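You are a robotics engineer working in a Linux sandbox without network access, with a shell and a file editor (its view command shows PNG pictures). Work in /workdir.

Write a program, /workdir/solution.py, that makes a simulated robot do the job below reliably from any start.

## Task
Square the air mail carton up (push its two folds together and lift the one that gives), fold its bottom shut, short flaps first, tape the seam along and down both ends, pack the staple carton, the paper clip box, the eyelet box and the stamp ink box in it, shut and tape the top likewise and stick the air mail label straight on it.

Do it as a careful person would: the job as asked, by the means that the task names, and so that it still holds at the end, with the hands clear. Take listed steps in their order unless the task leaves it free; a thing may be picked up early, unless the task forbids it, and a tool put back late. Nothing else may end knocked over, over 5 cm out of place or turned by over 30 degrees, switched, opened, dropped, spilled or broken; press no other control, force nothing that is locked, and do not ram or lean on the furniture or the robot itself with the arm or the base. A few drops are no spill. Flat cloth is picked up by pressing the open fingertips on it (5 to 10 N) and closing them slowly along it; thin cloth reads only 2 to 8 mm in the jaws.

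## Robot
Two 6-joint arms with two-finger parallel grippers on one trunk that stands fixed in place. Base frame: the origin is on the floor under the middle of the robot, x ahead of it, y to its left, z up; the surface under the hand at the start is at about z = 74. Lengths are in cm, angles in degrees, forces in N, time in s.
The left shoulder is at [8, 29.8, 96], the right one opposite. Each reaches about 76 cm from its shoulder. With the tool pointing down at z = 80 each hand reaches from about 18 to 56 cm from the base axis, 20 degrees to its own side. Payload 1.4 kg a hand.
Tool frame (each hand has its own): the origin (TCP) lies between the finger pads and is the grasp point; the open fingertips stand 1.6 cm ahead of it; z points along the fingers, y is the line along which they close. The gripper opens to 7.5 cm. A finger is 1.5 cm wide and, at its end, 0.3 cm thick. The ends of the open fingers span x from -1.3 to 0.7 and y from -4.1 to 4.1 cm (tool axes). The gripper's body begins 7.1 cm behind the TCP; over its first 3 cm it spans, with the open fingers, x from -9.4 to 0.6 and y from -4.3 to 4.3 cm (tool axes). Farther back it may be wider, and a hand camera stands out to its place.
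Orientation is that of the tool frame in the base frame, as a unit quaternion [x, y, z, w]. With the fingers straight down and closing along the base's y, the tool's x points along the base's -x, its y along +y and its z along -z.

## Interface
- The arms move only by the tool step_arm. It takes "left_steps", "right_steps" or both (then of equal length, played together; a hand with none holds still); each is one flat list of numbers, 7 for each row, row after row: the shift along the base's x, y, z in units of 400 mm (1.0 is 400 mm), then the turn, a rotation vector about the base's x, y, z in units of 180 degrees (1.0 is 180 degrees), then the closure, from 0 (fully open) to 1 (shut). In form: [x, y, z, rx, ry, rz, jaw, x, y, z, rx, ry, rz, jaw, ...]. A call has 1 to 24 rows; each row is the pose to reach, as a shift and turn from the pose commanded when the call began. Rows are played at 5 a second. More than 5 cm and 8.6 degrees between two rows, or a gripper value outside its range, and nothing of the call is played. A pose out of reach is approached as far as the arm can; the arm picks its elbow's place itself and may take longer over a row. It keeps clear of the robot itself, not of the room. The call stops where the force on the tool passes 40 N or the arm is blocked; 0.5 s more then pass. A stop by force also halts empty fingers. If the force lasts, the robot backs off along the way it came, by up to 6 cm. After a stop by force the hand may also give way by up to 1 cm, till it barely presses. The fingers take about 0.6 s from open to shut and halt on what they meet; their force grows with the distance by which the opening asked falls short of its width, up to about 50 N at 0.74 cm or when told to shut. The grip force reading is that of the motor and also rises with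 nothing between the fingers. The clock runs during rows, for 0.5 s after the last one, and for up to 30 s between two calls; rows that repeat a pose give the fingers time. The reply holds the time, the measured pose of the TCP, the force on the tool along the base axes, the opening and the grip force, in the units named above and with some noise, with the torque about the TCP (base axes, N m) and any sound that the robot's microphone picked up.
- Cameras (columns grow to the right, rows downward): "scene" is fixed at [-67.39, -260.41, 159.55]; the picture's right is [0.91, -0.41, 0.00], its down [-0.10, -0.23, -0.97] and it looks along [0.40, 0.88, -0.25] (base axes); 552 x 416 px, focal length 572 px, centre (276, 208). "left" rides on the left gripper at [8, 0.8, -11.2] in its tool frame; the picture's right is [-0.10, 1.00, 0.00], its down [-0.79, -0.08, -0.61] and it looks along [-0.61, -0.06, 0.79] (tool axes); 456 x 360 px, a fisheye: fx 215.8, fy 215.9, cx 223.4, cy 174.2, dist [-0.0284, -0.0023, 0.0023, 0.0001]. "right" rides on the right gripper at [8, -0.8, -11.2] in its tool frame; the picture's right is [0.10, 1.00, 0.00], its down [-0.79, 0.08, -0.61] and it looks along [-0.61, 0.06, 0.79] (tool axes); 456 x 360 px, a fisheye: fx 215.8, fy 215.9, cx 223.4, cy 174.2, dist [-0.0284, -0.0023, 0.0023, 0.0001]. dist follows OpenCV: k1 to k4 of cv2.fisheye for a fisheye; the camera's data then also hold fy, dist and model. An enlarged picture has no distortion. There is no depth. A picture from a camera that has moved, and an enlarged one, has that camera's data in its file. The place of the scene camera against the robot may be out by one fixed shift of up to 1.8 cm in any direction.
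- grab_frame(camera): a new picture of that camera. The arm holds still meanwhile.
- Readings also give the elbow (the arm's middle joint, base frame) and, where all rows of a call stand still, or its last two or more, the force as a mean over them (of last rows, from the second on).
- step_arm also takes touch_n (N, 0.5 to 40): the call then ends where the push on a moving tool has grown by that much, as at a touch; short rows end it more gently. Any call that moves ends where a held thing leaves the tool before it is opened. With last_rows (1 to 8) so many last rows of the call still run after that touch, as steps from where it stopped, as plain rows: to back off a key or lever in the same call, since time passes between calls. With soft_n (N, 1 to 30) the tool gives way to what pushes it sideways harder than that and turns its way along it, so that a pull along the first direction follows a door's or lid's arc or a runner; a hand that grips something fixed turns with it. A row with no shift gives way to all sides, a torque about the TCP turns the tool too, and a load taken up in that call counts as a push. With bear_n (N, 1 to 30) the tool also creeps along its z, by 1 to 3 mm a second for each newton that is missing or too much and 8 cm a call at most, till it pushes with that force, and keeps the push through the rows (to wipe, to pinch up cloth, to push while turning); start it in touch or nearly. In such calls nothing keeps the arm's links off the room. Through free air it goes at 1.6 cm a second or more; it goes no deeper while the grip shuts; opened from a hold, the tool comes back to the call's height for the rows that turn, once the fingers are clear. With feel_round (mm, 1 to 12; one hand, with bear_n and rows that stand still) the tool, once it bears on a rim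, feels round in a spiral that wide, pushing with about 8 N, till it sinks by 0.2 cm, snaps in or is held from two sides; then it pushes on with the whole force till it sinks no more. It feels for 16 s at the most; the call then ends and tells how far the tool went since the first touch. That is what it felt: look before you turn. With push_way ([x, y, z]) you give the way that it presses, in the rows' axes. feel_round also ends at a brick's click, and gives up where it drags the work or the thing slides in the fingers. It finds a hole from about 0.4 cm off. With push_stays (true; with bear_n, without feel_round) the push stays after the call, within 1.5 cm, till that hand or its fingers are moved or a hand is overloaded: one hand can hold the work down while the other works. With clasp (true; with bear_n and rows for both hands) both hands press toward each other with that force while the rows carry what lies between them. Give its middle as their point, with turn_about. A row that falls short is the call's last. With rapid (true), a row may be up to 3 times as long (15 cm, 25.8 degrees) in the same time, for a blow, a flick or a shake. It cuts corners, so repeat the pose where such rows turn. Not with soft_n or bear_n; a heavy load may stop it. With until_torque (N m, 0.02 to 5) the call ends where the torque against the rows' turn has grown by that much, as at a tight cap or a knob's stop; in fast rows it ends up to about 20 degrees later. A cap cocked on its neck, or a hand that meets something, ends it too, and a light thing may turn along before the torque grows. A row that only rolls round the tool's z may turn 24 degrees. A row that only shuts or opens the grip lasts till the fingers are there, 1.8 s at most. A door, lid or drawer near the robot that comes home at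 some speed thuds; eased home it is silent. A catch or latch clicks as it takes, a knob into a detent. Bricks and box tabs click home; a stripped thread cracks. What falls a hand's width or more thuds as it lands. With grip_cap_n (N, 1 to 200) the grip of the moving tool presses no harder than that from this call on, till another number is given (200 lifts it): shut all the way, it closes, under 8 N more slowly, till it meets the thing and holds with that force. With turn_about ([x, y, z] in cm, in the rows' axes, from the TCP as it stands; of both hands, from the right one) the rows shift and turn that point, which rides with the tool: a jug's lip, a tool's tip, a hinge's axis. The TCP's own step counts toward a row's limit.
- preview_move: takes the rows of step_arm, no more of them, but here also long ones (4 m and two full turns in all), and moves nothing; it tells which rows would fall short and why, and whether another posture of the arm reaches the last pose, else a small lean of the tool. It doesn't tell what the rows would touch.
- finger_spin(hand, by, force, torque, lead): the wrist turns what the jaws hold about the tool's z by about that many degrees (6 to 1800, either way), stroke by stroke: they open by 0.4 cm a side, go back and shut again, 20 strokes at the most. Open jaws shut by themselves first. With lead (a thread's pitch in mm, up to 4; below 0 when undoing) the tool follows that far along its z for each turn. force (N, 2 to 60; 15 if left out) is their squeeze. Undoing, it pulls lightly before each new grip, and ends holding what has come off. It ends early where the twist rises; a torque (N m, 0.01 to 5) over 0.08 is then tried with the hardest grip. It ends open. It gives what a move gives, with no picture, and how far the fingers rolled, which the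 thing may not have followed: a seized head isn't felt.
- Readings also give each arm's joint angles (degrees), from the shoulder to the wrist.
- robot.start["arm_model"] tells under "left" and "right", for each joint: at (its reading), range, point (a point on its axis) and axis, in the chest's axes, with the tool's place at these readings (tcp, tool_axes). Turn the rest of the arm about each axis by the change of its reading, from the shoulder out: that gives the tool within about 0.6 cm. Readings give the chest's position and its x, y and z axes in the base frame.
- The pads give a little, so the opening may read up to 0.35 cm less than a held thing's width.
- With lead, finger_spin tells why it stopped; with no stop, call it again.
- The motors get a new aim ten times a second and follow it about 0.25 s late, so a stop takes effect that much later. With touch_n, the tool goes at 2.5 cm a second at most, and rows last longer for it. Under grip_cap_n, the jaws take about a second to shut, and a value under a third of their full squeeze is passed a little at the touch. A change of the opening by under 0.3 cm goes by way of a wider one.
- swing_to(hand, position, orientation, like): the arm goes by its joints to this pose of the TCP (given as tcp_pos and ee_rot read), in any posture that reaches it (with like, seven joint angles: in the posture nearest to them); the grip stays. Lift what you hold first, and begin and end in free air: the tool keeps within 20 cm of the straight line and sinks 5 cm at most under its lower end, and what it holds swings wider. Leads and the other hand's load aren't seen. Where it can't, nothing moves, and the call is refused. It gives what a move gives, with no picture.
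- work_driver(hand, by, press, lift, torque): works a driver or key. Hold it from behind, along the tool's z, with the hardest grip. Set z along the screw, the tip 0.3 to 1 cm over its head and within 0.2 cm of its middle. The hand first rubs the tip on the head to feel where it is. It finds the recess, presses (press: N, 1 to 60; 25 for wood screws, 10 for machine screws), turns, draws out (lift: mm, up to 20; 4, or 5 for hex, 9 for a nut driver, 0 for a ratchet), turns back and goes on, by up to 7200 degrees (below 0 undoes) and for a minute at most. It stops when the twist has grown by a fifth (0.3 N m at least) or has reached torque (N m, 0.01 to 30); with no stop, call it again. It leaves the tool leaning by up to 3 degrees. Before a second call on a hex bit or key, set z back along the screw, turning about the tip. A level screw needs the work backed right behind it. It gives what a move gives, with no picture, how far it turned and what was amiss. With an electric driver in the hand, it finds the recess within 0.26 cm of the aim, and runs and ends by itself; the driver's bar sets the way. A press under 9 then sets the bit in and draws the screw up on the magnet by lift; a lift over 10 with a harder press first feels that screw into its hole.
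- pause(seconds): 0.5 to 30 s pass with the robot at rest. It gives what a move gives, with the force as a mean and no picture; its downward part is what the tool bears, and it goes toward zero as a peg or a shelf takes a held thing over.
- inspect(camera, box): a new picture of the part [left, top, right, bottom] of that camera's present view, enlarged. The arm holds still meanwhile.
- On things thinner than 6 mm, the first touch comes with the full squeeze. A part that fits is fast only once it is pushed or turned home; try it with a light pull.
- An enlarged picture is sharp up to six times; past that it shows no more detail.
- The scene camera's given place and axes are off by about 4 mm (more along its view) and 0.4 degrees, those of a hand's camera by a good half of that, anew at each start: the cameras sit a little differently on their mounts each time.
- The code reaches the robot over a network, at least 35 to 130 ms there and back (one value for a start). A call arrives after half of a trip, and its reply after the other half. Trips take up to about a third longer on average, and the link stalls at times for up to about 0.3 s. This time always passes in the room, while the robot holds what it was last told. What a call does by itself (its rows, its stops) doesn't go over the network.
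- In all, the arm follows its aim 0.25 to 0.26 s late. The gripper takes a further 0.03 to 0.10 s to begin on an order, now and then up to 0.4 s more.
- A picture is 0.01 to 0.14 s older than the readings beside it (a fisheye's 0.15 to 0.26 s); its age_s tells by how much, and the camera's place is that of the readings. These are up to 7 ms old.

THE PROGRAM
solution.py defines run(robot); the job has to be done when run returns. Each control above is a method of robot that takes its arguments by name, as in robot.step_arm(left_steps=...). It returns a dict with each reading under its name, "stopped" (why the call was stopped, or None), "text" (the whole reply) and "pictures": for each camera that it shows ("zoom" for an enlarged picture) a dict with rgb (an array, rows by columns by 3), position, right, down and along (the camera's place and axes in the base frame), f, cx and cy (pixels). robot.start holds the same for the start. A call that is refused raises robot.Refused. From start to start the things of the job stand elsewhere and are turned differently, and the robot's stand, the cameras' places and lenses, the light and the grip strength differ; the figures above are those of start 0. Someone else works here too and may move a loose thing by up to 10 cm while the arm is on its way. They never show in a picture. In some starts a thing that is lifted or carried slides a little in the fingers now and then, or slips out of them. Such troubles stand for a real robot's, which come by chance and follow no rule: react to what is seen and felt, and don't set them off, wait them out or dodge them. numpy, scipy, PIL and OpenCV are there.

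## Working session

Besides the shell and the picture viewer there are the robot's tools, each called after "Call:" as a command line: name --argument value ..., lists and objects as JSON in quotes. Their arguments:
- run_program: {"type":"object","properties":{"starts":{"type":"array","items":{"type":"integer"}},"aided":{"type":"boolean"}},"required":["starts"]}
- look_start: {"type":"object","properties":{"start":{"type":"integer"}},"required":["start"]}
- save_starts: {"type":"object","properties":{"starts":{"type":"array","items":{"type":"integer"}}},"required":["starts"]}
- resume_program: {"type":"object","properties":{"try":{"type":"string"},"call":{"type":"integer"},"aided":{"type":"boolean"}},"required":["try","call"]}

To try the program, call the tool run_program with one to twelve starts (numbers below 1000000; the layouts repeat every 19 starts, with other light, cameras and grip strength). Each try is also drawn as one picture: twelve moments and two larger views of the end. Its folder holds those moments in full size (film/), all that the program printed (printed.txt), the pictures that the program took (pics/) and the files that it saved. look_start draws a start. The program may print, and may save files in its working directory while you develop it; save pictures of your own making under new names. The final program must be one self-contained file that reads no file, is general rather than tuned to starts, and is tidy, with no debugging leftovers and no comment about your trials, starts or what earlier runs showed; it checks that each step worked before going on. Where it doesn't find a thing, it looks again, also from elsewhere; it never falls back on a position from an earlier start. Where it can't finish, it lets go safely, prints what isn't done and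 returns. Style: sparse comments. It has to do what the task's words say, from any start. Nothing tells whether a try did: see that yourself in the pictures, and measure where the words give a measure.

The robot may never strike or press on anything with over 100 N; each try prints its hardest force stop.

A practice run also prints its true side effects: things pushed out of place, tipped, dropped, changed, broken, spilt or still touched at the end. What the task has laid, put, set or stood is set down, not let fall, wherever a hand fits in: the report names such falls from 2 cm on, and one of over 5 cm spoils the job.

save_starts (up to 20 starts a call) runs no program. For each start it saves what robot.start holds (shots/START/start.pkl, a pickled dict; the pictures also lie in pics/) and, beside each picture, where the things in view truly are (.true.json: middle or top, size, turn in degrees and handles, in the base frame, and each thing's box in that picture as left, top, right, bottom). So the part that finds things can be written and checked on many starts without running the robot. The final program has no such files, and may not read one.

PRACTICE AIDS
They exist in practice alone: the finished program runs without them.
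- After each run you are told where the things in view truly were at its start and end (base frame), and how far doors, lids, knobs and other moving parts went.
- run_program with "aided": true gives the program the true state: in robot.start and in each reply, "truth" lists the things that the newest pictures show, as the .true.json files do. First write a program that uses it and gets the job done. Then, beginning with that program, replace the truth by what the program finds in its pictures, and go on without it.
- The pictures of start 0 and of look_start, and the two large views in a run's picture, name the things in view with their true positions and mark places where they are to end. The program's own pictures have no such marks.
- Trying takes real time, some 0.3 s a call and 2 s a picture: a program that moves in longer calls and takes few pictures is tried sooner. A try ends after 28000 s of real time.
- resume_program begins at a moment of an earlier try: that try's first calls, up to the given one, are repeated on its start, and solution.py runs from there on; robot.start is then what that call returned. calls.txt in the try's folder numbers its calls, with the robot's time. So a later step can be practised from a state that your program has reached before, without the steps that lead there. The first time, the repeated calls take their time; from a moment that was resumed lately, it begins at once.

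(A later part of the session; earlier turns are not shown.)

```bash
cd /workdir && cat src/c_room.py src/d_eyes.py
```

```text
# ---------------------------------------------------------------- keeping clear of things

def beads(a, b, radius, count):
    return np.column_stack([np.linspace(a, b, count), np.full(count, radius)])


def placed(pose, balls):
    return np.column_stack([pose @ balls[:, :3], balls[:, 3]])


@functools.cache
def hand_balls(hand, opening):
    """The gripper as balls (x, y, z, radius) in the tool frame; the first six are its camera."""
    balls = [[(8.5, 0.8 * SIDE[hand], -11.9, 1.9)], beads((0, 0, -11.9), (6, 0.8 * SIDE[hand], -11.9), 0.9, 5),
             beads((-4.4, 0, -10), (-4.4, 0, -17), 3.1, 3)]
    for side in (-1, 0, 1):
        balls.append(beads((-7.8, 2.7 * side, -8.3), (-0.9, 2.7 * side, -8.3), 2.0, 3))
    for side in (-1, 1):
        for z, flare, thick, count in ((1.3, -0.9, 0.3, 2), (0, -1.9, 0.5, 2), (-1.5, -3.1, 0.7, 3), (-3, -4.9, 1.4, 4),
                                       (-4.4, -7.5, 2.1, 4), (-6, -9.3, 3.2, 4)):
            y, r = side * (opening + thick) / 2, max(thick / 2, 0.3)
            balls.append(beads((0.65 - r, y, z), (flare + r, y, z), r, count))
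    return np.vstack(balls)


def arm_balls(hand, pose, opening=0.0):
    """The upper arm (six balls), forearm, wrist and gripper as balls in the base frame."""
    _, (_, shoulder, elbow, knuckle, wrist, _), axes = chain(hand, joints(hand, pose)[0])
    bend = knuckle - rot(axes[2], FORE_BEND) @ unit(knuckle - elbow) * 24.5
    return np.vstack([beads(shoulder, elbow, 4.2, 6), beads(bend, knuckle, 3.8, 8),
                      beads(wrist, wrist + 5 * axes[4], 3.5, 3), placed(pose, hand_balls(hand, round(opening, 1)))])


def apart(a, b):
    return (cdist(a[:, :3], b[:, :3]) - a[:, None, 3] - b[:, 3]).min()


def clear_of(balls, boxes):
    half = np.linalg.norm(boxes[:, :, :3], axis=1)
    out = np.abs((balls[:, :3] - boxes[:, None, :, 3]) @ (boxes[:, :, :3] / half[:, None])) - half[:, None]
    return (np.linalg.norm(np.maximum(out, 0), axis=2) + np.minimum(out.max(axis=2), 0) - balls[:, 3]).min()


def by_joints(hand, poses, count):
    """So many poses, evenly spread along the joints' straight way through the given ones."""
    q = np.array([joints(hand, pose)[0] for pose in poses])
    along = np.cumsum([0, *np.abs(np.diff(q, axis=0) * (1, 1, 1, 0.7, 0.6, 0.4)).max(axis=1) + 1e-6])
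    marks = np.linspace(0, along[-1], count + 1)[1:]
    return [chain(hand, row)[0] for row in np.column_stack([np.interp(marks, along, column) for column in q.T])]


def facing(hand, yaw, pitch, swing=0.0, roll=0.0):
    """Tool axes: pitched down from the yaw, swung toward the other hand, and rolled."""
    return rot(Z, yaw) @ rot(Y, pitch) @ rot(Z, -SIDE[hand] * swing) @ frame(X, -Z) @ rot(Z, SIDE[hand] * roll)


def stance(hand, x, y, z, yaw, pitch, swing=0.0, roll=0.0):
    """A pose given for the left hand, mirrored for the right."""
    return Pose((x, SIDE[hand] * y, z), facing(hand, SIDE[hand] * yaw, pitch, swing, roll))


def leaning(yaw, lean, roll=0.0):
    """Tool axes for a hand whose body leans toward the yaw."""
    return down(yaw + 180, lean) @ rot(Z, roll)


HOME = {h: stance(h, 30, 36, 101, 0, 78) for h in HANDS}
FIXTURES = np.array([box((2, 0, 81.5), (28, 90, 7)), box((-7, 0, 110), (9, 9, 50))])
NOTHING = np.zeros((0, 4))


class Room:
    """What stands about, and how the hands get past it."""

    def __init__(self, arms):
        self.arms, self.things = arms, {}
        self.held = {h: NOTHING for h in HANDS}
        self.fixed = {"table": [box((50, 0, 78), (64, 200, 8))], "walls": [box((56, 0, 95), (2, 200, 60), LEANING)]}

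    def obstacles(self, but=()):
        boxes = {**self.fixed, **{name: thing.boxes() for name, thing in self.things.items()}}
        return np.concatenate([FIXTURES] + [boxes[name] for name in boxes if name not in but])

    def balls(self, hand, pose, opening=None):
        opening = self.arms.opening[hand] if opening is None else opening
        return np.vstack([arm_balls(hand, pose, opening), placed(pose, self.held[hand])])

    def gap(self, hand, pose, obstacles, opening=None):
        return clear_of(self.balls(hand, pose, opening)[6:], obstacles)

    def ease(self, hand, path, obstacles, opening=None):
        """The least room that the hand has on this path: to things in cm, to its joints' stops in 8 degrees."""
        poses = [w[0] if isinstance(w, tuple) else w for w in path]
        least = min(margin(hand, pose) for pose in poses) / 8
        return least if least < 0 else min(least, *(self.gap(hand, pose, obstacles, opening) for pose in poses))

    def easiest(self, hand, options, path, but=(), opening=None, enough=2.5):
        """The first option whose path has room enough, or else the one with most, and its room."""
        obstacles, best = self.obstacles(but), (None, -np.inf)
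        for option in options:
            ease = self.ease(hand, path(option), obstacles, opening)
            if ease > best[1] + 0.05:
                best = option, ease
            if ease >= enough:
                break
        return best

    def ways(self, hand, goal, opening):
        """Ways to the goal that keep clear of the room, the simplest first."""
        start, obstacles = self.arms.want[hand], self.obstacles()
        ends = [(pose, self.gap(hand, pose, obstacles, opening) - 0.3, margin(hand, pose)) for pose in (start, goal)]
        least = min(8, ends[0][2] - 1, ends[1][2] - 1)

        def free(pose):
            wanted = min(3.0, *(gap + 0.25 * pose.gap(end)[0] for end, gap, _ in ends))
            return margin(hand, pose) > least and self.gap(hand, pose, obstacles, opening) > wanted

        def offs(pose):
            near = [pose.shifted(by) for by in (7 * Z, 13 * Z, -7 * pose.R[:, 2], 8 * SIDE[hand] * Y + 5 * Z)]
            return [[]] + [[off] for off in near if all(free(p) for p in by_joints(hand, [pose, off], 3))]

        pairs = [(a, b) for a in offs(start) for b in offs(goal)]
        vias = sorted((a + middle + b for a, b in pairs for middle in ([], [HOME[hand]])), key=len)
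        dice = np.random.default_rng(0)
        between = (joints(hand, start)[0] + joints(hand, goal)[0]) / 2
        for k in range(len(vias) + 150):
            if k >= len(vias):
                a, b = pairs[dice.integers(len(pairs))]
                q = np.clip(between + dice.normal((0, -15, 0, -10, 0, 0), (25, 15, 20, 25, 25, 30)), *LIMITS.T)
                vias.append(a + [chain(hand, q)[0]] + b)
            if all(free(pose) for pose in vias[k]):
                way = by_joints(hand, [start] + vias[k] + [goal], 20)
                if all(free(way[i]) for i in np.argsort(np.arange(20) * 7 % 20)):
                    yield way

    def travel(self, left=None, right=None, opening=None, **options):
        """Takes the hands to these poses through free air, by another way if they are stopped."""
        goals = {h: goal for h, goal in zip(HANDS, (left, right)) if goal is not None}
        asked = opening if isinstance(opening, dict) else {h: opening for h in goals}
        if all(self._try_way(goals, asked, skip, options) for skip in range(3)):
            raise Failed("the hands are held up on their way")

    def _try_way(self, goals, asked, skip, options):
        arms = self.arms
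        wide = {h: max(arms.opening[h], asked.get(h) or 0) for h in HANDS}
        finders = {h: itertools.islice(self.ways(h, goals[h], wide[h]), skip, None) if h in goals else iter([[arms.want[h]]])
                   for h in HANDS}
        first = {h: self.balls(h, arms.want[h], wide[h]) for h in HANDS}
        last = {h: self.balls(h, goals.get(h, arms.want[h]), wide[h]) for h in HANDS}
        wanted = min(2.5, apart(*first.values()) - 0.3, apart(*last.values()) - 0.3)
        found = {h: [] for h in HANDS}
        for _ in range(12):
            for h in HANDS:
                found[h] += [(way, [self.balls(h, p, wide[h]) for p in way]) for way in itertools.islice(finders[h], 1)]
            for (way_l, balls_l), (way_r, balls_r) in itertools.product(found["left"], found["right"]):
                ways = {"left": way_l, "right": way_r}
                for order, pairs in (([HANDS], zip(balls_l, balls_r) if len(goals) > 1 else None),
                                     ([["left"], ["right"]], [(b, first["right"]) for b in balls_l] + [(last["left"], b) for b in balls_r]),
                                     ([["right"], ["left"]], [(first["left"], b) for b in balls_r] + [(b, last["right"]) for b in balls_l])):
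                    if pairs is not None and all(apart(a, b) > wanted for a, b in pairs):
                        for hands in order:
                            paths = {h: ways[h] for h in hands if h in goals}
                            why = paths and arms.move(**paths, opening=asked, **options)
                            if why:
                                return why
                        return None
        raise Failed("no free way for the hands")


# ---------------------------------------------------------------- fitting things to pictures

EDGES = np.array([np.roll((0, a, b), k) for k in range(3) for a in (-1, 1) for b in (-1, 1)], float)
EDGE_WAYS = np.repeat(np.eye(3), 4, axis=0)
VIEW_DOUBT = vec(0.15, 0.15, 0.15, 0.25, 0.25, 0.25)


def shades(rgb):
    """Warmth, greenness and lightness of each pixel, as logarithms."""
    r, g, b = np.moveaxis(np.log(cv2.GaussianBlur(rgb.astype(np.float32), (0, 0), 0.8) + 6), 2, 0)
    return r - b, g - (r + b) / 2, (r + g + b) / 3


def colour_cast(rgb):
    warm, green, light = shades(rgb)
    cast = (-0.06, 0.02)
    for _ in range(3):
        grey = (np.abs(warm - cast[0]) < 0.17) & (np.abs(green - cast[1]) < 0.08) & (light > 3.3)
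        weight = np.exp(light[grey]) ** 2
        cast = [np.average(shade[grey], weights=weight) for shade in (warm, green)]
    return cast


def entry(boxes, eye, rays):
    """How far along each ray each box begins; infinite where it is missed."""
    inverse = np.linalg.inv(boxes[:, :, :3])
    start = np.einsum("bij,bj->bi", inverse, eye - boxes[:, :, 3])
    way = np.einsum("bij,nj->nbi", inverse, rays) + 1e-12
    near, far = (-np.sign(way) - start) / way, (np.sign(way) - start) / way
    near, far = near.max(axis=2), far.min(axis=2)
    return np.where((near < far) & (far > 0), near, np.inf)


class View:
    """A picture, its colour classes, its camera, and the balls that may hide things from it."""

    def __init__(self, picture, cast, balls=NOTHING):
        self.lens, self.balls = picture, balls
        self.pose = Pose(picture["position"], np.column_stack([picture[k] for k in ("right", "down", "along")]))
        self.rgb = picture["rgb"]
        warm, green, light = shades(picture["rgb"])
        warm, green = warm - cast[0], green - cast[1]
        table = (warm < -0.18) & (warm > -0.6) & (np.abs(green) < 0.1) & (light > 3.3)
        level = np.median(light[table]) if table.sum() > 300 else 4.4
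        lit, plain = light > 2.9, np.abs(green) < 0.12
        self.masks = {"table": table & (light > level - 0.6),
                      "card": lit & (warm > 0.2) & (green < 0.06 + 0.2 * warm),
                      "orange": lit & (warm > 0.8) & (green > -0.08) & (green < 0.22 * warm),
                      "yellow": (warm > 0.55) & (green > 0.25 * warm) & (light > level - 0.7),
                      "green": lit & (green > 0.16) & (warm < 0.15), "purple": lit & (green < -0.16) & (warm < 0.05),
                      "red": lit & (green < -0.16) & (warm > 0.35), "blue": lit & (warm < -0.62),
                      "white": (light > level + 0.2) & (np.abs(warm) < 0.35),
                      "dark": light < level + 0.2, "black": plain & (light < level - 0.45) & (np.abs(warm) < 0.16) | ~lit}
        self.masks = {name: mask * np.uint8(255) for name, mask in self.masks.items()}
        self.masks["paper"] = cv2.morphologyEx(self.masks["white"], cv2.MORPH_CLOSE, np.ones((7, 7), np.uint8))

    def pixels(self, points):
        x, y, z = np.moveaxis((points - self.pose.p) @ self.pose.R, -1, 0)
        lens = self.lens
        if lens.get("model") == "fisheye":
            r = np.hypot(x, y) + 1e-9
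            angle = np.minimum(np.arctan2(r, z), 1.5)
            scale = angle * np.polyval([*lens["dist"][::-1], 1], angle ** 2) / r
        else:
            scale = 1 / np.maximum(z, 1e-3)
        return np.stack([lens["cx"] + lens["f"] * x * scale, lens["cy"] + lens["f"] * y * scale], -1)

    def rays(self, pixels):
        lens = self.lens
        xy = (np.array(pixels, float) - (lens["cx"], lens["cy"])) / lens["f"]
        r = np.linalg.norm(xy, axis=-1, keepdims=True) + 1e-9
        angle = np.arctan(r)
        if lens.get("model") == "fisheye":
            for _ in range(4):
                angle = r / np.polyval([*lens["dist"][::-1], 1], angle ** 2)
        return np.concatenate([xy / r * np.sin(angle), np.cos(angle)], -1) @ self.pose.R.T

    def read(self, image, pixels):
        pixels = pixels.astype(np.float32)
        values = cv2.remap(image, pixels[..., 0], pixels[..., 1], cv2.INTER_LINEAR, borderMode=cv2.BORDER_REPLICATE)
        return values / 255

    def shows(self, points):
        """Which points lie in the picture with no part of the robot before them."""
        pixels, rays = self.pixels(points), points - self.pose.p
        depth = np.linalg.norm(rays, axis=1)
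        inside = np.all((pixels > 2) & (pixels < np.array(self.rgb.shape[1::-1]) - 3), axis=1)
        if self.lens.get("model") == "fisheye":
            inside &= np.linalg.norm(pixels - (self.lens["cx"], self.lens["cy"]), axis=1) < 218
        offsets = self.balls[:, :3] - self.pose.p
        along = (rays / depth[:, None]) @ offsets.T
        hit = ((offsets ** 2).sum(axis=1) - along ** 2 < self.balls[:, 3] ** 2) & (along > 0) & (along < depth[:, None] + 1)
        return inside & ~hit.any(axis=1)

    def outline(self, colours, boxes, spacing=5):
        """Points on the thing's visible outline: box number, place in that box, point, and one pixel outward."""
        eye = self.pose.p
        seen_from = np.einsum("bij,bj->bi", np.linalg.inv(boxes[:, :, :3]), eye - boxes[:, :, 3])
        which, edge = np.nonzero((seen_from[:, None] * EDGES > 1).sum(axis=2) == 1)
        ways = np.einsum("nij,nj->ni", boxes[which, :, :3], EDGE_WAYS[edge])
        rays = np.einsum("nij,nj->ni", boxes[which, :, :3], EDGES[edge]) + boxes[which, :, 3] - eye
        span = 2 * self.lens["f"] * np.linalg.norm(np.cross(ways, rays), axis=1) / (rays ** 2).sum(axis=1)
        count = np.minimum(np.round(span / spacing + 0.1), 40).astype(int)
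        t = np.concatenate([(2 * np.arange(n) + 1) / max(n, 1) - 1 for n in count] + [[]])
        which, edge, ways = (np.repeat(a, count, axis=0) for a in (which, edge, ways))
        local = EDGES[edge] + t[:, None] * EDGE_WAYS[edge]
        arms = np.einsum("nij,nj->ni", boxes[which, :, :3], local)
        points = arms + boxes[which, :, 3]
        out = np.cross(ways, points - eye)
        out *= (np.sign((out * arms).sum(axis=1)) * np.linalg.norm(points - eye, axis=1)
                / self.lens["f"] / np.linalg.norm(out, axis=1))[:, None]
        hits = entry(boxes, eye, points + 0.7 * out - eye)
        alike = colours[which][:, None] == colours
        keep = ~(np.isfinite(hits) & (alike | (hits < 0.985))).any(axis=1) & self.shows(points)
        return which[keep], local[keep], points[keep], out[keep]

    def edges(self, colours, points, out, reach):
        """How many pixels outward each point's colour ends: very many if nowhere, not a number if it is hidden."""
        steps = np.arange(-reach - 4, reach + 5)
        pixels = self.pixels(points[:, None] + steps[:, None] * out[:, None])
        inside = np.zeros(pixels.shape[:2])
        for colour in set(colours):
            inside[colours == colour] = self.read(self.masks[colour], pixels[colours == colour])
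        sums = np.cumsum(inside, axis=1)
        drop = (2 * sums[:, 3:-5] - sums[:, :-8] - sums[:, 6:-2]) / 3
        best = np.argmax(drop * (1 - 0.35 * np.abs(steps[4:-4]) / reach), axis=1)
        rows = np.arange(len(points))
        rgb = self.read(self.rgb, pixels)[rows[:, None], best[:, None] + np.arange(8)]
        near, far = rgb[:, :2].mean(axis=1), rgb[:, 6:].mean(axis=1)
        share = np.einsum("nki,ni->nk", rgb[:, 1:7] - far[:, None], near - far) / (((near - far) ** 2).sum(axis=1)[:, None] + 1e-5)
        found = steps[4:-4][best] - 3.5 + np.clip(share, -0.2, 1.2).sum(axis=1)
        dark = self.read(self.masks["black"], pixels)[rows[:, None], best[:, None] + np.arange(5, 8)].mean(axis=1)
        hidden = (dark > 0.5) & (colours != "white") | ~self.shows(points + (found + 2)[:, None] * out)
        return np.where(drop[rows, best] < 0.55, 1e3, np.where(hidden, np.nan, found))

    def moved(self, by):
        view = copy.copy(self)
        view.pose = Pose(self.pose.p + by[:3], turn(by[3:]) @ self.pose.R)
        return view


class Fit:
    """Moves things, each within its spreads, and cameras, within their doubt, till outlines and pictures agree."""

    def __init__(self, things, spreads, views, reaches=(20, 14, 9, 6, 4, 3), doubt=None, twists=0):
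        doubt = np.diag(np.tile(VIEW_DOUBT, len(views)) ** 2) if doubt is None else doubt
        spreads = [np.pad(np.array(s, float), (0, 6 + len(t.shape) - len(s))) for s, t in zip(spreads, things)]
        starts = np.cumsum([0] + [len(s) for s in spreads] + [6] * len(views))
        parts = [slice(a, b) for a, b in zip(starts, starts[1:])]
        prior = block_diag(np.diag(np.maximum(np.concatenate(spreads), 1e-4) ** -2), np.linalg.inv(doubt))
        x = np.zeros(starts[-1])
        x[starts[len(things)]:] = twists
        for reach in reaches:
            rows, misses, owners = [np.zeros((0, len(x)))], [[]], [[]]
            for i, first in enumerate(things):
                thing = first.stepped(x[parts[i]])
                boxes = thing.boxes()
                bends = {k: thing.stepped(np.eye(len(spreads[i]))[k]).boxes() - boxes
                         for k in np.flatnonzero(spreads[i]) if k > 5}
                for part, view in zip(parts[len(things):], views):
                    view = view.moved(x[part])
                    which, local, points, out = view.outline(thing.colours, boxes)
                    if len(which) < 4:
                        continue
                    miss = view.edges(thing.colours[which], points, out, reach)
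                    normal, row = out / (out ** 2).sum(axis=1)[:, None], np.zeros((len(which), len(x)))
                    row[:, part] = -np.hstack([normal, np.radians(np.cross(points - view.pose.p, normal))])
                    row[:, starts[i]:starts[i] + 6] = np.hstack([normal, np.radians(np.cross(points - thing.pose.p, normal))])
                    for k, bend in bends.items():
                        row[:, starts[i] + k] = np.einsum("ni,nij,nj->n", normal, bend[which], np.c_[local, np.ones(len(local))])
                    seen = np.isfinite(miss)
                    rows.append(row[seen])
                    misses.append(miss[seen])
                    owners.append(np.full(seen.sum(), i))
            rows, misses, owners = np.vstack(rows), np.concatenate(misses), np.concatenate(owners)
            step = np.zeros(len(x))
            for slack in (1.2, 0.6, 0.35, 0.25):
                weights = 0.5 / (1 + ((misses - rows @ step) / max(slack * reach, 1.0)) ** 2) ** 2
                information = rows.T @ (rows * weights[:, None]) + prior
                step = np.linalg.solve(information, rows.T @ (weights * misses) - prior @ x)
            x = x + step
        close = np.abs(misses - rows @ step) < 1.5
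        self.things = [thing.stepped(x[part]) for thing, part in zip(things, parts)]
        self.twists = x[starts[len(things)]:]
        self.errors = [np.sqrt(np.diag(np.linalg.inv(information)))[part] for part in parts[:len(things)]]
        self.counts = [close[owners == i].sum() for i in range(len(things))]
        self.shares = [count / ((owners == i).sum() + 2) for i, count in enumerate(self.counts)]
        self.thing, self.error, self.count, self.share = self.things[0], self.errors[0], self.counts[0], self.shares[0]
        self.sure = all(n >= 14 and share >= t.sure for t, n, share in zip(things, self.counts, self.shares))


def probed(views, spots, R, probes):
    """For each spot, how well all probes (points, colours) of a thing that stands there meet their colours."""
    score = np.zeros(len(spots))
    for view in views:
        shares = []
        for points, colours in probes:
            pixels = view.pixels(spots[:, None] + np.array(points, float) @ R.T)
            inside = np.all((pixels > 0) & (pixels < np.array(view.rgb.shape[1::-1]) - 1), axis=2)
            shares.append(np.mean(inside * np.max([view.read(view.masks[c], pixels) for c in colours], axis=0), axis=1))
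        score += np.prod(shares, axis=0)
    return score


def find(thing, spread, views, radius, yaws, step=1.5, tries=3, doubt=None):
    """The best fit of the thing within the radius of its pose, turned by one of the yaws."""
    marks = np.arange(-(radius // step), radius // step + 1) * step
    spots = thing.pose.p + [(x, y, 0) for x in marks for y in marks if np.hypot(x, y) <= radius]
    spots = spots[(spots[:, 0] > 10) & (spots[:, 0] < 95)]
    turns = [rot(Z, yaw) @ thing.pose.R for yaw in yaws]
    probes = thing.probes or [(np.concatenate([b[:, 3] + 0.7 * EDGES[::3] @ b[:, :3].T for b in thing.build(thing.shape)]),
                               thing.colours[:1])]
    if len(spots) > 400:
        spots = spots[np.argsort(-np.max([probed(views, spots, R, probes) for R in turns[::3]], axis=0))[:200]]
    scores = np.array([probed(views, spots, R, probes) for R in turns])
    fits = []
    for _ in range(tries):
        k, i = np.unravel_index(np.argmax(scores), scores.shape)
        fits.append(Fit([thing.at(Pose(spots[i], turns[k]))], [spread], views, doubt=doubt))
        scores[np.ix_(np.abs(wrap(np.array(yaws) - yaws[k])) < 25, np.linalg.norm(spots - spots[i], axis=1) < 4)] = -1e9
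        if fits[-1].share > 0.85:
            break
    return max(fits, key=lambda fit: fit.count * fit.share)


class Eyes:
    """Takes pictures and sets their cameras where they truly are."""

    def __init__(self, arms):
        self.arms, pictures = arms, arms.robot.start["pictures"]
        self.casts = {camera: colour_cast(picture["rgb"]) for camera, picture in pictures.items()}
        self.mounts = {h: arms.read(h).inv() @ View(pictures[h], self.casts[h]).pose for h in HANDS}

    def view(self, hand, held=NOTHING):
        picture = self.arms.robot.grab_frame(camera=hand)["pictures"][hand]
        view = View(picture, self.casts[hand])
        view.hand, view.tool = hand, view.pose @ self.mounts[hand].inv()
        other = arm_balls(OTHER[hand], self.arms.pose(OTHER[hand]), self.arms.width(OTHER[hand]))
        view.others = np.vstack([other, held]) + (0, 0, 0, 1)
        view.fingers = hand_balls(hand, round(self.arms.width(hand), 1))[6:] + (0, 0, 0, 0.6)
        return self.righted(view)

    def righted(self, view):
        flaws, view = self.arms.flaws[view.hand], copy.copy(view)
        tool = flaws.true(view.tool)
        view.pose = tool @ self.mounts[view.hand] @ flaws.seat
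        view.balls = np.vstack([placed(tool, view.fingers), view.others])
        return view

    def calibrate(self, things, spreads, views, reaches):
        """Fits the things together with both arms' flaws."""
        arms = self.arms
        known = np.concatenate([arms.flaws[h].values for h in HANDS])
        arms.flaws = {h: Flaws(h) for h in HANDS}
        views = [self.righted(view) for view in views]
        levers = np.vstack([np.kron([view.hand == h for h in HANDS], arms.flaws[view.hand].levers(view.tool, view.pose))
                            for view in views])
        variances = np.tile(Flaws.SPREAD, 2) ** 2
        doubt = levers * variances @ levers.T + 0.4 * np.diag(np.tile(VIEW_DOUBT, len(views)) ** 2)
        fit = Fit(things, spreads, views, reaches, doubt, levers @ known)
        values = variances * (levers.T @ np.linalg.solve(doubt, fit.twists))
        arms.flaws = {h: Flaws(h, part) for h, part in zip(HANDS, np.split(values, 2))}
        arms.want = {h: arms.pose(h) for h in HANDS}
        return fit
```

```bash
cd /workdir && cat src/e_bench.py src/f_carry.py
```

```text
# ---------------------------------------------------------------- keeping track of the things

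SURVEY = ((28, 36, 102, 0, 80), (38, 34, 107, 0, 60), (31, 20, 104, -52, 68), (37, 33, 90, -1, 50, 48, 12),
          (41, 16, 89, -3, 86, -7, 105), (40, 14, 90, 16, 35, 12, 81), (36, 18, 87, -23, 101, 19, -103),
          (34, 15, 98, -5, 26, 41, -96))
LOOKOUTS = ((29, 32, 101, -27, 72), (28, 36, 102, 0, 80), (38, 34, 107, 0, 60), (27, 22, 105, -45, 62))
LYING = np.column_stack([Y, Z, X])
ON_TABLE = (3, 3, 0, 0, 0, 10)
GUN_HEIGHT, LABEL_HEIGHT = TABLE + 2.9, TABLE + 7.5


def mottle(views, points):
    """How much the colour changes along a row of points."""
    total = 0.0
    for view in views:
        red, _, blue = view.read(view.rgb, view.pixels(points)[None])[0].T
        total += np.abs(np.diff((red - blue)[view.shows(points)])).sum()
    return total


class Bench:
    """The arms, the eyes and what is known of the table."""

    def __init__(self, robot):
        self.arms = Arms(robot)
        self.room, self.eyes = Room(self.arms), Eyes(self.arms)
        self.things, self.carried = self.room.things, {}
        self.near = self.left_end = self.right_end = self.spot = self.flat_spot = self.gun_home = self.gun_park = None

    def views(self, hands=HANDS):
        held = np.vstack([placed(self.arms.pose(h), self.room.held[h]) for h in HANDS])
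        return [self.eyes.view(h, held) for h in hands]

    def look_from(self, place, hands=HANDS):
        hands = [h for h in hands if not len(self.room.held[h])]
        self.room.travel(**{h: stance(h, *place) for h in hands}, opening=0, hold=1)
        return self.views(hands)

    def survey(self):
        """Finds the things and, from how they look out of many postures, the arms' flaws."""
        wanted = {"gun": (GUN.at(Pose((50, -20, GUN_HEIGHT))), range(-180, 180, 12)),
                  "label": (LABEL.at(Pose((55, -25, LABEL_HEIGHT))), range(-80, 81, 10)),
                  "poster": (POSTER.at(Pose((60, 0, TABLE))), range(-30, 31, 10)),
                  **{name: (small_box(name).at(Pose((45, 20, TABLE))), range(0, 180, 20)) for name in BOXES}}
        for places in (SURVEY, LOOKOUTS[::-1] + SURVEY[3:], SURVEY):
            views = [view for place in places for view in self.look_from(place)]
            carton = find(FLAT_CARTON.at(Pose((42, 14, TABLE + 7.38), LYING)), ON_TABLE, views[:6], 40, range(-90, 90, 10),
                          step=2.5, doubt=np.diag(np.tile((0.6, 0.6, 0.6, 2, 2, 2), 6) ** 2)).thing
            carton = self.eyes.calibrate([carton], [ON_TABLE], views, (40, 30, 20, 14, 9, 6)).thing
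            views = [self.eyes.righted(view) for view in views]
            bottom, top = (mottle(views, carton.pose @ lattice(np.linspace(-23, 9, 80), (-6.2,), (z,))) for z in (-4.3, 4.3))
            if top > bottom:
                carton = carton.at(carton.pose.turned(Z, 180, carton.pose @ (-7, 0, 0)))
            found = {"carton": carton}
            for name, (thing, yaws) in wanted.items():
                found[name] = find(thing, ON_TABLE, views[:8], 55, yaws).thing
            fit = self.eyes.calibrate(list(found.values()), [ON_TABLE] * len(found), views, (12, 9, 6, 4, 3))
            if fit.sure:
                self.things.update(zip(found, fit.things))
                return self.map_table([self.eyes.righted(view) for view in views[:8]])
        raise Failed("not all things were found")

    def map_table(self, views):
        xs, ys = np.arange(8.0, 50), np.arange(-85.0, 86)
        rows = [lattice((x,), ys, (TABLE,)) for x in xs]
        seen = np.array([np.max([v.shows(row) * v.read(v.masks["table"], v.pixels(row)[None])[0] for v in views], axis=0)
                         for row in rows])
        first = np.argmax(seen[:, np.abs(ys) < 55].mean(axis=1) > 0.45)
        ends = ys[seen[first + 3:first + 15].mean(axis=0) > 0.5]
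        self.near, self.right_end, self.left_end = xs[first], ends[0], ends[-1]
        self.room.fixed = {"table": [box((self.near + 37, 0, TABLE - 2), (76, 180, 4))],
                           "walls": [box((self.near + 76, 0, 100), (2, 180, 80)), box((50, self.left_end + 1, 100), (120, 2, 80))],
                           "feeder": FEEDER.at(self.things["label"].pose).boxes(),
                           "stand": POSTER_STAND.at(self.things["poster"].pose).boxes()}
        foot = self.things["poster"].pose @ lattice((0,), np.linspace(-21, 21, 43), (0,))
        far = foot[np.abs(foot[:, 1]) < 13, 0].min(initial=99)
        self.spot = vec(min(max(42, self.near + 13), far - 14.5), 2, TABLE)

    def see(self, name, views, spread=ON_TABLE, radius=13, yaws=range(-45, 46, 15)):
        """Whether the views show the thing where it should be or round about; notes its place."""
        fit = Fit([self.things[name]], [spread], views)
        if not fit.sure and radius:
            fit = find(self.things[name], spread, views, radius, yaws)
        if fit.sure:
            self.things[name] = fit.thing
        return fit.sure

    def seek(self, name, spread=ON_TABLE, hands=HANDS):
        """Looks for the thing from one lookout after the other."""
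        views = []
        for place in LOOKOUTS:
            views += self.look_from(place, hands)
            if self.see(name, views, spread) or len(views) > 2 and self.see(name, views, spread, 40, range(-180, 180, 15)):
                return views
        raise Failed(f"the {name} is not to be seen")

    def hover(self, name, plan, opening, spread=ON_TABLE):
        """Takes the hands to the poses that plan() gives for the thing, and after it if it has been moved meanwhile."""
        for _ in range(4):
            before, goals = self.things[name].pose, plan()
            self.room.travel(**goals, opening=opening, hold=1)
            if not self.see(name, self.views(goals), spread):
                self.seek(name, spread)
            elif max(np.divide(before.gap(self.things[name].pose), (2, 8))) < 1:
                return
        raise Failed(f"the {name} does not stay where it is seen")

    def both(self, path, **options):
        return self.arms.move(**{h: path(h) for h in HANDS}, **options)


# ---------------------------------------------------------------- carrying the tape gun and the boxes

GUN_BALLS = np.vstack([beads((-28, 3.15, 0), (-17, 3.15, 0), 1.5, 5), beads((-4, 2, 0), (-0.5, 0.3, 0), 2.4, 2),
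                       [(*(ROLL + 3.1 * flat(a)), 2.6) for a in range(0, 360, 45)]])
GUN_MIDDLE, GUN_WEIGHT, HANDLE = vec(-12, 4.5, 0), 4.5, 2.2
FORWARD = [Pose((-22.6, 3.15, -0.7), down(0, lean)) for lean in (0, -8, -16, 10)]
BACKWARD = Pose((-19.4, 3.15, -0.7), down(180))

# In the carton: the box's place along and across the seam and its tilt; the hand's lean and its place along the box.
SLOTS = {"staple carton": (2.3, -3.0, -13, -4, 2.0), "paper clip box": (-6.0, 1.9, 9, 29, -0.2),
         "eyelet box": (-5.7, -3.7, -17, 30, 0.3), "stamp ink box": (2.5, 2.0, 2.5, 0, 2.8)}


def way_up(pose, balls, rise):
    """From the table up into the air, out from under the robot's beam first where that is needed."""
    out = max(0, 17.5 - (placed(pose, balls) @ (1, 0, 0, -1)).min()) * X
    return [pose.shifted(by) for by in ([0.3 * Z, out + 0.3 * Z] if out[0] else []) + [out + rise * Z]]


def holds(bench, hand, width):
    return abs(bench.arms.width(hand) - width) < 1


def take_up(bench, hand, name, grip, balls, weight, rise, width, **squeeze):
    """Grips the thing under the hand and lifts it; says whether it has come along."""
    arms, at = bench.arms, bench.things[name].pose @ grip
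    wide, balls = arms.opening[hand], placed(grip.inv(), balls)
    if not arms.go(hand, at, speed=8, hold=1):
        arms.grip(hand, 0, **squeeze)
        if holds(bench, hand, width):
            bench.room.held[hand], arms.load[hand] = balls, (weight[0] * Z, grip.inv() @ weight[1])
            arms.wait(0.5)
            stopped = arms.go(hand, way_up(at, balls, rise), speed=9)
            if holds(bench, hand, width):
                if not stopped:
                    bench.carried[name] = bench.things.pop(name)
                    return True
                arms.go(hand, at, speed=8)
    let_go(bench, hand, wide)
    arms.go(hand, at.shifted(rise * Z))
    return False


def let_go(bench, hand, opening):
    arms = bench.arms
    bench.room.held[hand], arms.load[hand], arms.point[hand] = NOTHING, (np.zeros(3), TIP), TIP
    arms.go(hand, arms.want[hand])
    arms.grip(hand, opening, grip_cap_n=200)


def set_down(bench, hand, name, pose, grip, rise, width, opening):
    """Carries the held thing to the pose and leaves it there; says whether it stayed in the hand so long."""
    arms, end = bench.arms, pose @ grip
    *low, high = way_up(end, bench.room.held[hand], rise)
    bench.room.travel(**{hand: high}, speed=15, spin=30)
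    kept = holds(bench, hand, width)
    if kept:
        arms.go(hand, low[::-1] + [end], speed=8, hold=1)
    let_go(bench, hand, opening)
    if kept:
        arms.shift(hand, rise * Z)
    bench.things[name] = bench.carried.pop(name).at(pose)
    return kept


def gun_grip(bench, grips, poses):
    """The easiest of the grips for the gun at all these poses."""
    return bench.room.easiest("right", grips, lambda grip: [(pose @ grip).shifted(z * Z) for pose in poses for z in (0, 10)],
                              but=("gun", "carton", "table"), opening=5.5, enough=2.2)


def take_gun(bench, grips, goals=()):
    def grip():
        return gun_grip(bench, grips, [bench.things["gun"].pose, *goals])[0]

    for _ in range(3):
        bench.hover("gun", lambda: {"right": (bench.things["gun"].pose @ grip()).shifted(10 * Z)}, 5.5)
        chosen, bench.gun_home = grip(), bench.gun_home or bench.things["gun"].pose
        if take_up(bench, "right", "gun", chosen, GUN_BALLS, (GUN_WEIGHT, GUN_MIDDLE), 11, HANDLE):
            return chosen
    raise Failed("the tape gun could not be picked up")


def lay_gun(bench, goal, grip):
    """Sets the held gun down and says whether it is then seen to lie at the goal."""
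    set_down(bench, "right", "gun", goal, grip, 11, HANDLE, 5.5)
    if not bench.see("gun", bench.views(["right"])):
        bench.seek("gun")
    return max(np.divide(goal.gap(bench.things["gun"].pose), (2.5, 10))) < 1


def move_gun(bench, goal):
    if not any(lay_gun(bench, goal, take_gun(bench, FORWARD, [goal])) for _ in range(3)):
        raise Failed("the tape gun could not be moved")


def parking_place(bench):
    """A place aside for the gun, turned so far that it can be gripped from either end."""
    best, lane = (None, -np.inf), work_room(bench, "right")
    obstacles = bench.room.obstacles(("gun", "carton", "table"))
    places = lattice(np.arange(bench.near + 6, 50, 2), np.arange(-30, bench.right_end + 8, -2), range(25, 75, 6))
    costs = 0.02 * np.linalg.norm(places[:, :2] - (36, -38), axis=1)
    for (x, y, yaw), cost in zip(places[np.argsort(costs)], np.sort(costs)):
        pose = Pose((x, y, GUN_HEIGHT), rot(Z, yaw)) @ Pose(-ROLL)
        balls = placed(pose, GUN_BALLS)
        score = min(clear_of(balls, obstacles), apart(balls, lane) + 0.5, margin("right", pose @ BACKWARD) / 8, 2.5)
        if "carton" in bench.things:
            score = min(score, clear_of(balls, bench.things["carton"].boxes()))
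        if score - cost > best[1]:
            score = min(score, gun_grip(bench, [BACKWARD], [pose])[1], gun_grip(bench, FORWARD[:1], [pose])[1])
            best = max(best, (pose, score - cost), key=lambda pair: pair[1])
    return best[0]


def box_opening(thing):
    return min(OPEN, thing.shape[1] + 2.8)


def box_grips(thing, lean, along, skew=0, tilt=0):
    """A grip across the box from either end."""
    height = max(thing.shape[2] - 1.7, 0.8) + 0.06 * abs(tilt)
    return [Pose(R=rot(Z, end)) @ tip(vec(along, 0, height), down(skew, lean) @ rot(X, tilt)) for end in (0, 180)]


def easiest_grip(bench, name, thing, grips):
    return bench.room.easiest("left", grips, lambda grip: [(thing.pose @ grip).shifted(z * Z) for z in (0.3, 7)],
                              but=(name, "table", "carton"), opening=box_opening(thing), enough=1.8)


def packing_grip(bench, name, thing):
    return easiest_grip(bench, name, thing, box_grips(thing, *SLOTS[name][3:]))


def any_grip(bench, name, thing):
    """The most upright grip that has room, and that room."""
    slants = itertools.product((0, 15, -15, 30, 40, 48), (0, 15, -15), (0, 8, -8))
    return easiest_grip(bench, name, thing, [
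        grip for lean, skew, tilt in sorted(slants, key=lambda slant: np.abs(slant) @ (1, 1.5, 4))
        for grip in box_grips(thing, lean, (1.9 - thing.shape[0] / 2) * (lean > 30), skew, tilt)])


def take_box(bench, name, choose):
    """Picks the box up with the grip that is chosen for it; returns that grip, or None if the box has not come along."""
    def grip():
        return choose(bench, name, bench.things[name])

    bench.hover(name, lambda: {"left": (bench.things[name].pose @ grip()[0]).shifted(7 * Z)}, box_opening(bench.things[name]))
    (chosen, ease), (length, width, height) = grip(), bench.things[name].shape
    balls = beads((-length / 3, 0, height / 2), (length / 3, 0, height / 2), width / 2, 3)
    if ease > 0.3 and take_up(bench, "left", name, chosen, balls, (1.0, height / 2 * Z), 7, width, grip_cap_n=25):
        return chosen
    seek_box(bench, name)
    return None


def draw_near(bench, name):
    """Hooks the open fingertips behind a box that is too far off to be gripped, and pulls."""
    arms, shoulder = bench.arms, vec(6, 30, TABLE)

    def stroke():
        thing = bench.things[name]
        pull = unit(shoulder + 30 * X - thing.pose.p)
        behind = np.min(thing.shape[:2] / 2 / (np.abs(pull @ thing.pose.R)[:2] + 1e-6)) + 0.6
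        top = thing.pose.p + (thing.shape[2] - 0.6) * Z - behind * pull
        points = [top + 6 * Z, top, top + 10 * pull]
        leans = [facing("left", heading(top - shoulder), pitch, 0, roll) for roll in (0, 70, -70) for pitch in (60, 50, 42)]
        R = bench.room.easiest("left", leans, lambda R: [tip(p, R) for p in points], but=(name,), opening=2.5, enough=2)[0]
        return [tip(p, R) for p in points], pull

    bench.hover(name, lambda: {"left": stroke()[0][0]}, 2.5)
    (_, top, end), pull = stroke()
    arms.go("left", [top, (top, -2 * Z)], speed=6, hold=1) or arms.go("left", (end, 2 * pull - 2 * Z), speed=6)
    arms.go("left", [arms.want["left"].shifted(-0.7 * pull), arms.want["left"].shifted(7 * Z - pull)])
    bench.things[name] = bench.things[name].at(bench.things[name].pose.shifted(9 * pull))
    if not bench.see(name, bench.views(["left"])):
        seek_box(bench, name)


def readiness(bench, name, thing):
    """Over 1 where the box is out of the carton's way and can be gripped as it is to be packed."""
    return min(thing.pose.p[1] - 27, clear_of(work_room(bench, "left"), thing.boxes()), packing_grip(bench, name, thing)[1])


def free_spot(bench, name, grip):
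    thing, best = bench.carried[name], (None, -np.inf)
    others = [bench.things[other].pose.p for other in BOXES if other in bench.things] + [vec(0, 0, 0)]
    spots = lattice(np.arange(max(bench.near + 5, 27), 56, 2), np.arange(31, bench.left_end - 6, 2), (TABLE,))
    costs = 0.3 * np.maximum(11 - cdist(spots, others).min(axis=1), 0) + 0.01 * np.linalg.norm(spots - (46, 34, TABLE), axis=1)
    for spot, cost in zip(spots[np.argsort(costs)], np.sort(costs)):
        if 1.8 - cost > best[1]:
            there = thing.at(Pose(spot, rot(Z, heading(spot - (6, 30, 0)) - heading(grip.R[:, 1]) + 90)))
            score = min(readiness(bench, name, there), easiest_grip(bench, name, there, [grip])[1], 1.8)
            best = max(best, (there.pose, score - cost), key=lambda pair: pair[1])
    return best[0]


def stage_box(bench, name, ready):
    """Moves the box till it lies so that ready() gives over 1 for it."""
    for _ in range(6):
        thing = bench.things[name]
        if ready(thing) > 1:
            return
        if any_grip(bench, name, thing)[1] < 1:
            draw_near(bench, name)
        elif grip := take_box(bench, name, any_grip):
            if not (set_down(bench, "left", name, free_spot(bench, name, grip), grip, 7, thing.shape[1], box_opening(thing))
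                    and bench.see(name, bench.views(["left"]))):
                seek_box(bench, name)
    raise Failed(f"the {name} could not be brought within reach")


def seek_box(bench, name):
    """Looks for a box that may have fallen on any of its sides."""
    thing, views = bench.things[name], []
    length, width, height = BOXES[name][1]
    for k, place in enumerate(LOOKOUTS * 2):
        views += bench.look_from(place, HANDS[:1 + k // len(LOOKOUTS)])
        fits = [find(thing.at(shape=shape), ON_TABLE, views[-4:], 55, range(0, 180, 20))
                for shape in ((length, width, height), (length, height, width), (width, height, length))]
        fit = max(fits, key=lambda fit: fit.count * fit.share * (1.1 if fit is fits[0] else 1))
        if fit.sure:
            bench.things[name] = fit.thing
            return
    raise Failed(f"the {name} is not to be seen")


def make_room(bench):
    feeder = np.concatenate([bench.room.fixed["feeder"], bench.things["label"].boxes()])
    for y in np.arange(-2, 4.1, 0.5):
        bench.flat_spot = vec(bench.spot[0], y, TABLE)
        if clear_of(arm_balls("right", beside_fold("right", Pose(bench.flat_spot), FOLD_GAP, 0)), feeder) > 1:
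            break
    bench.room.travel(**HOME)
    bench.gun_park = parking_place(bench)
    move_gun(bench, bench.gun_park)
    bench.room.travel(right=HOME["right"])
    for name in sorted(BOXES, key=lambda name: bench.things[name].pose.p[0]):
        stage_box(bench, name, lambda thing: readiness(bench, name, thing))
```

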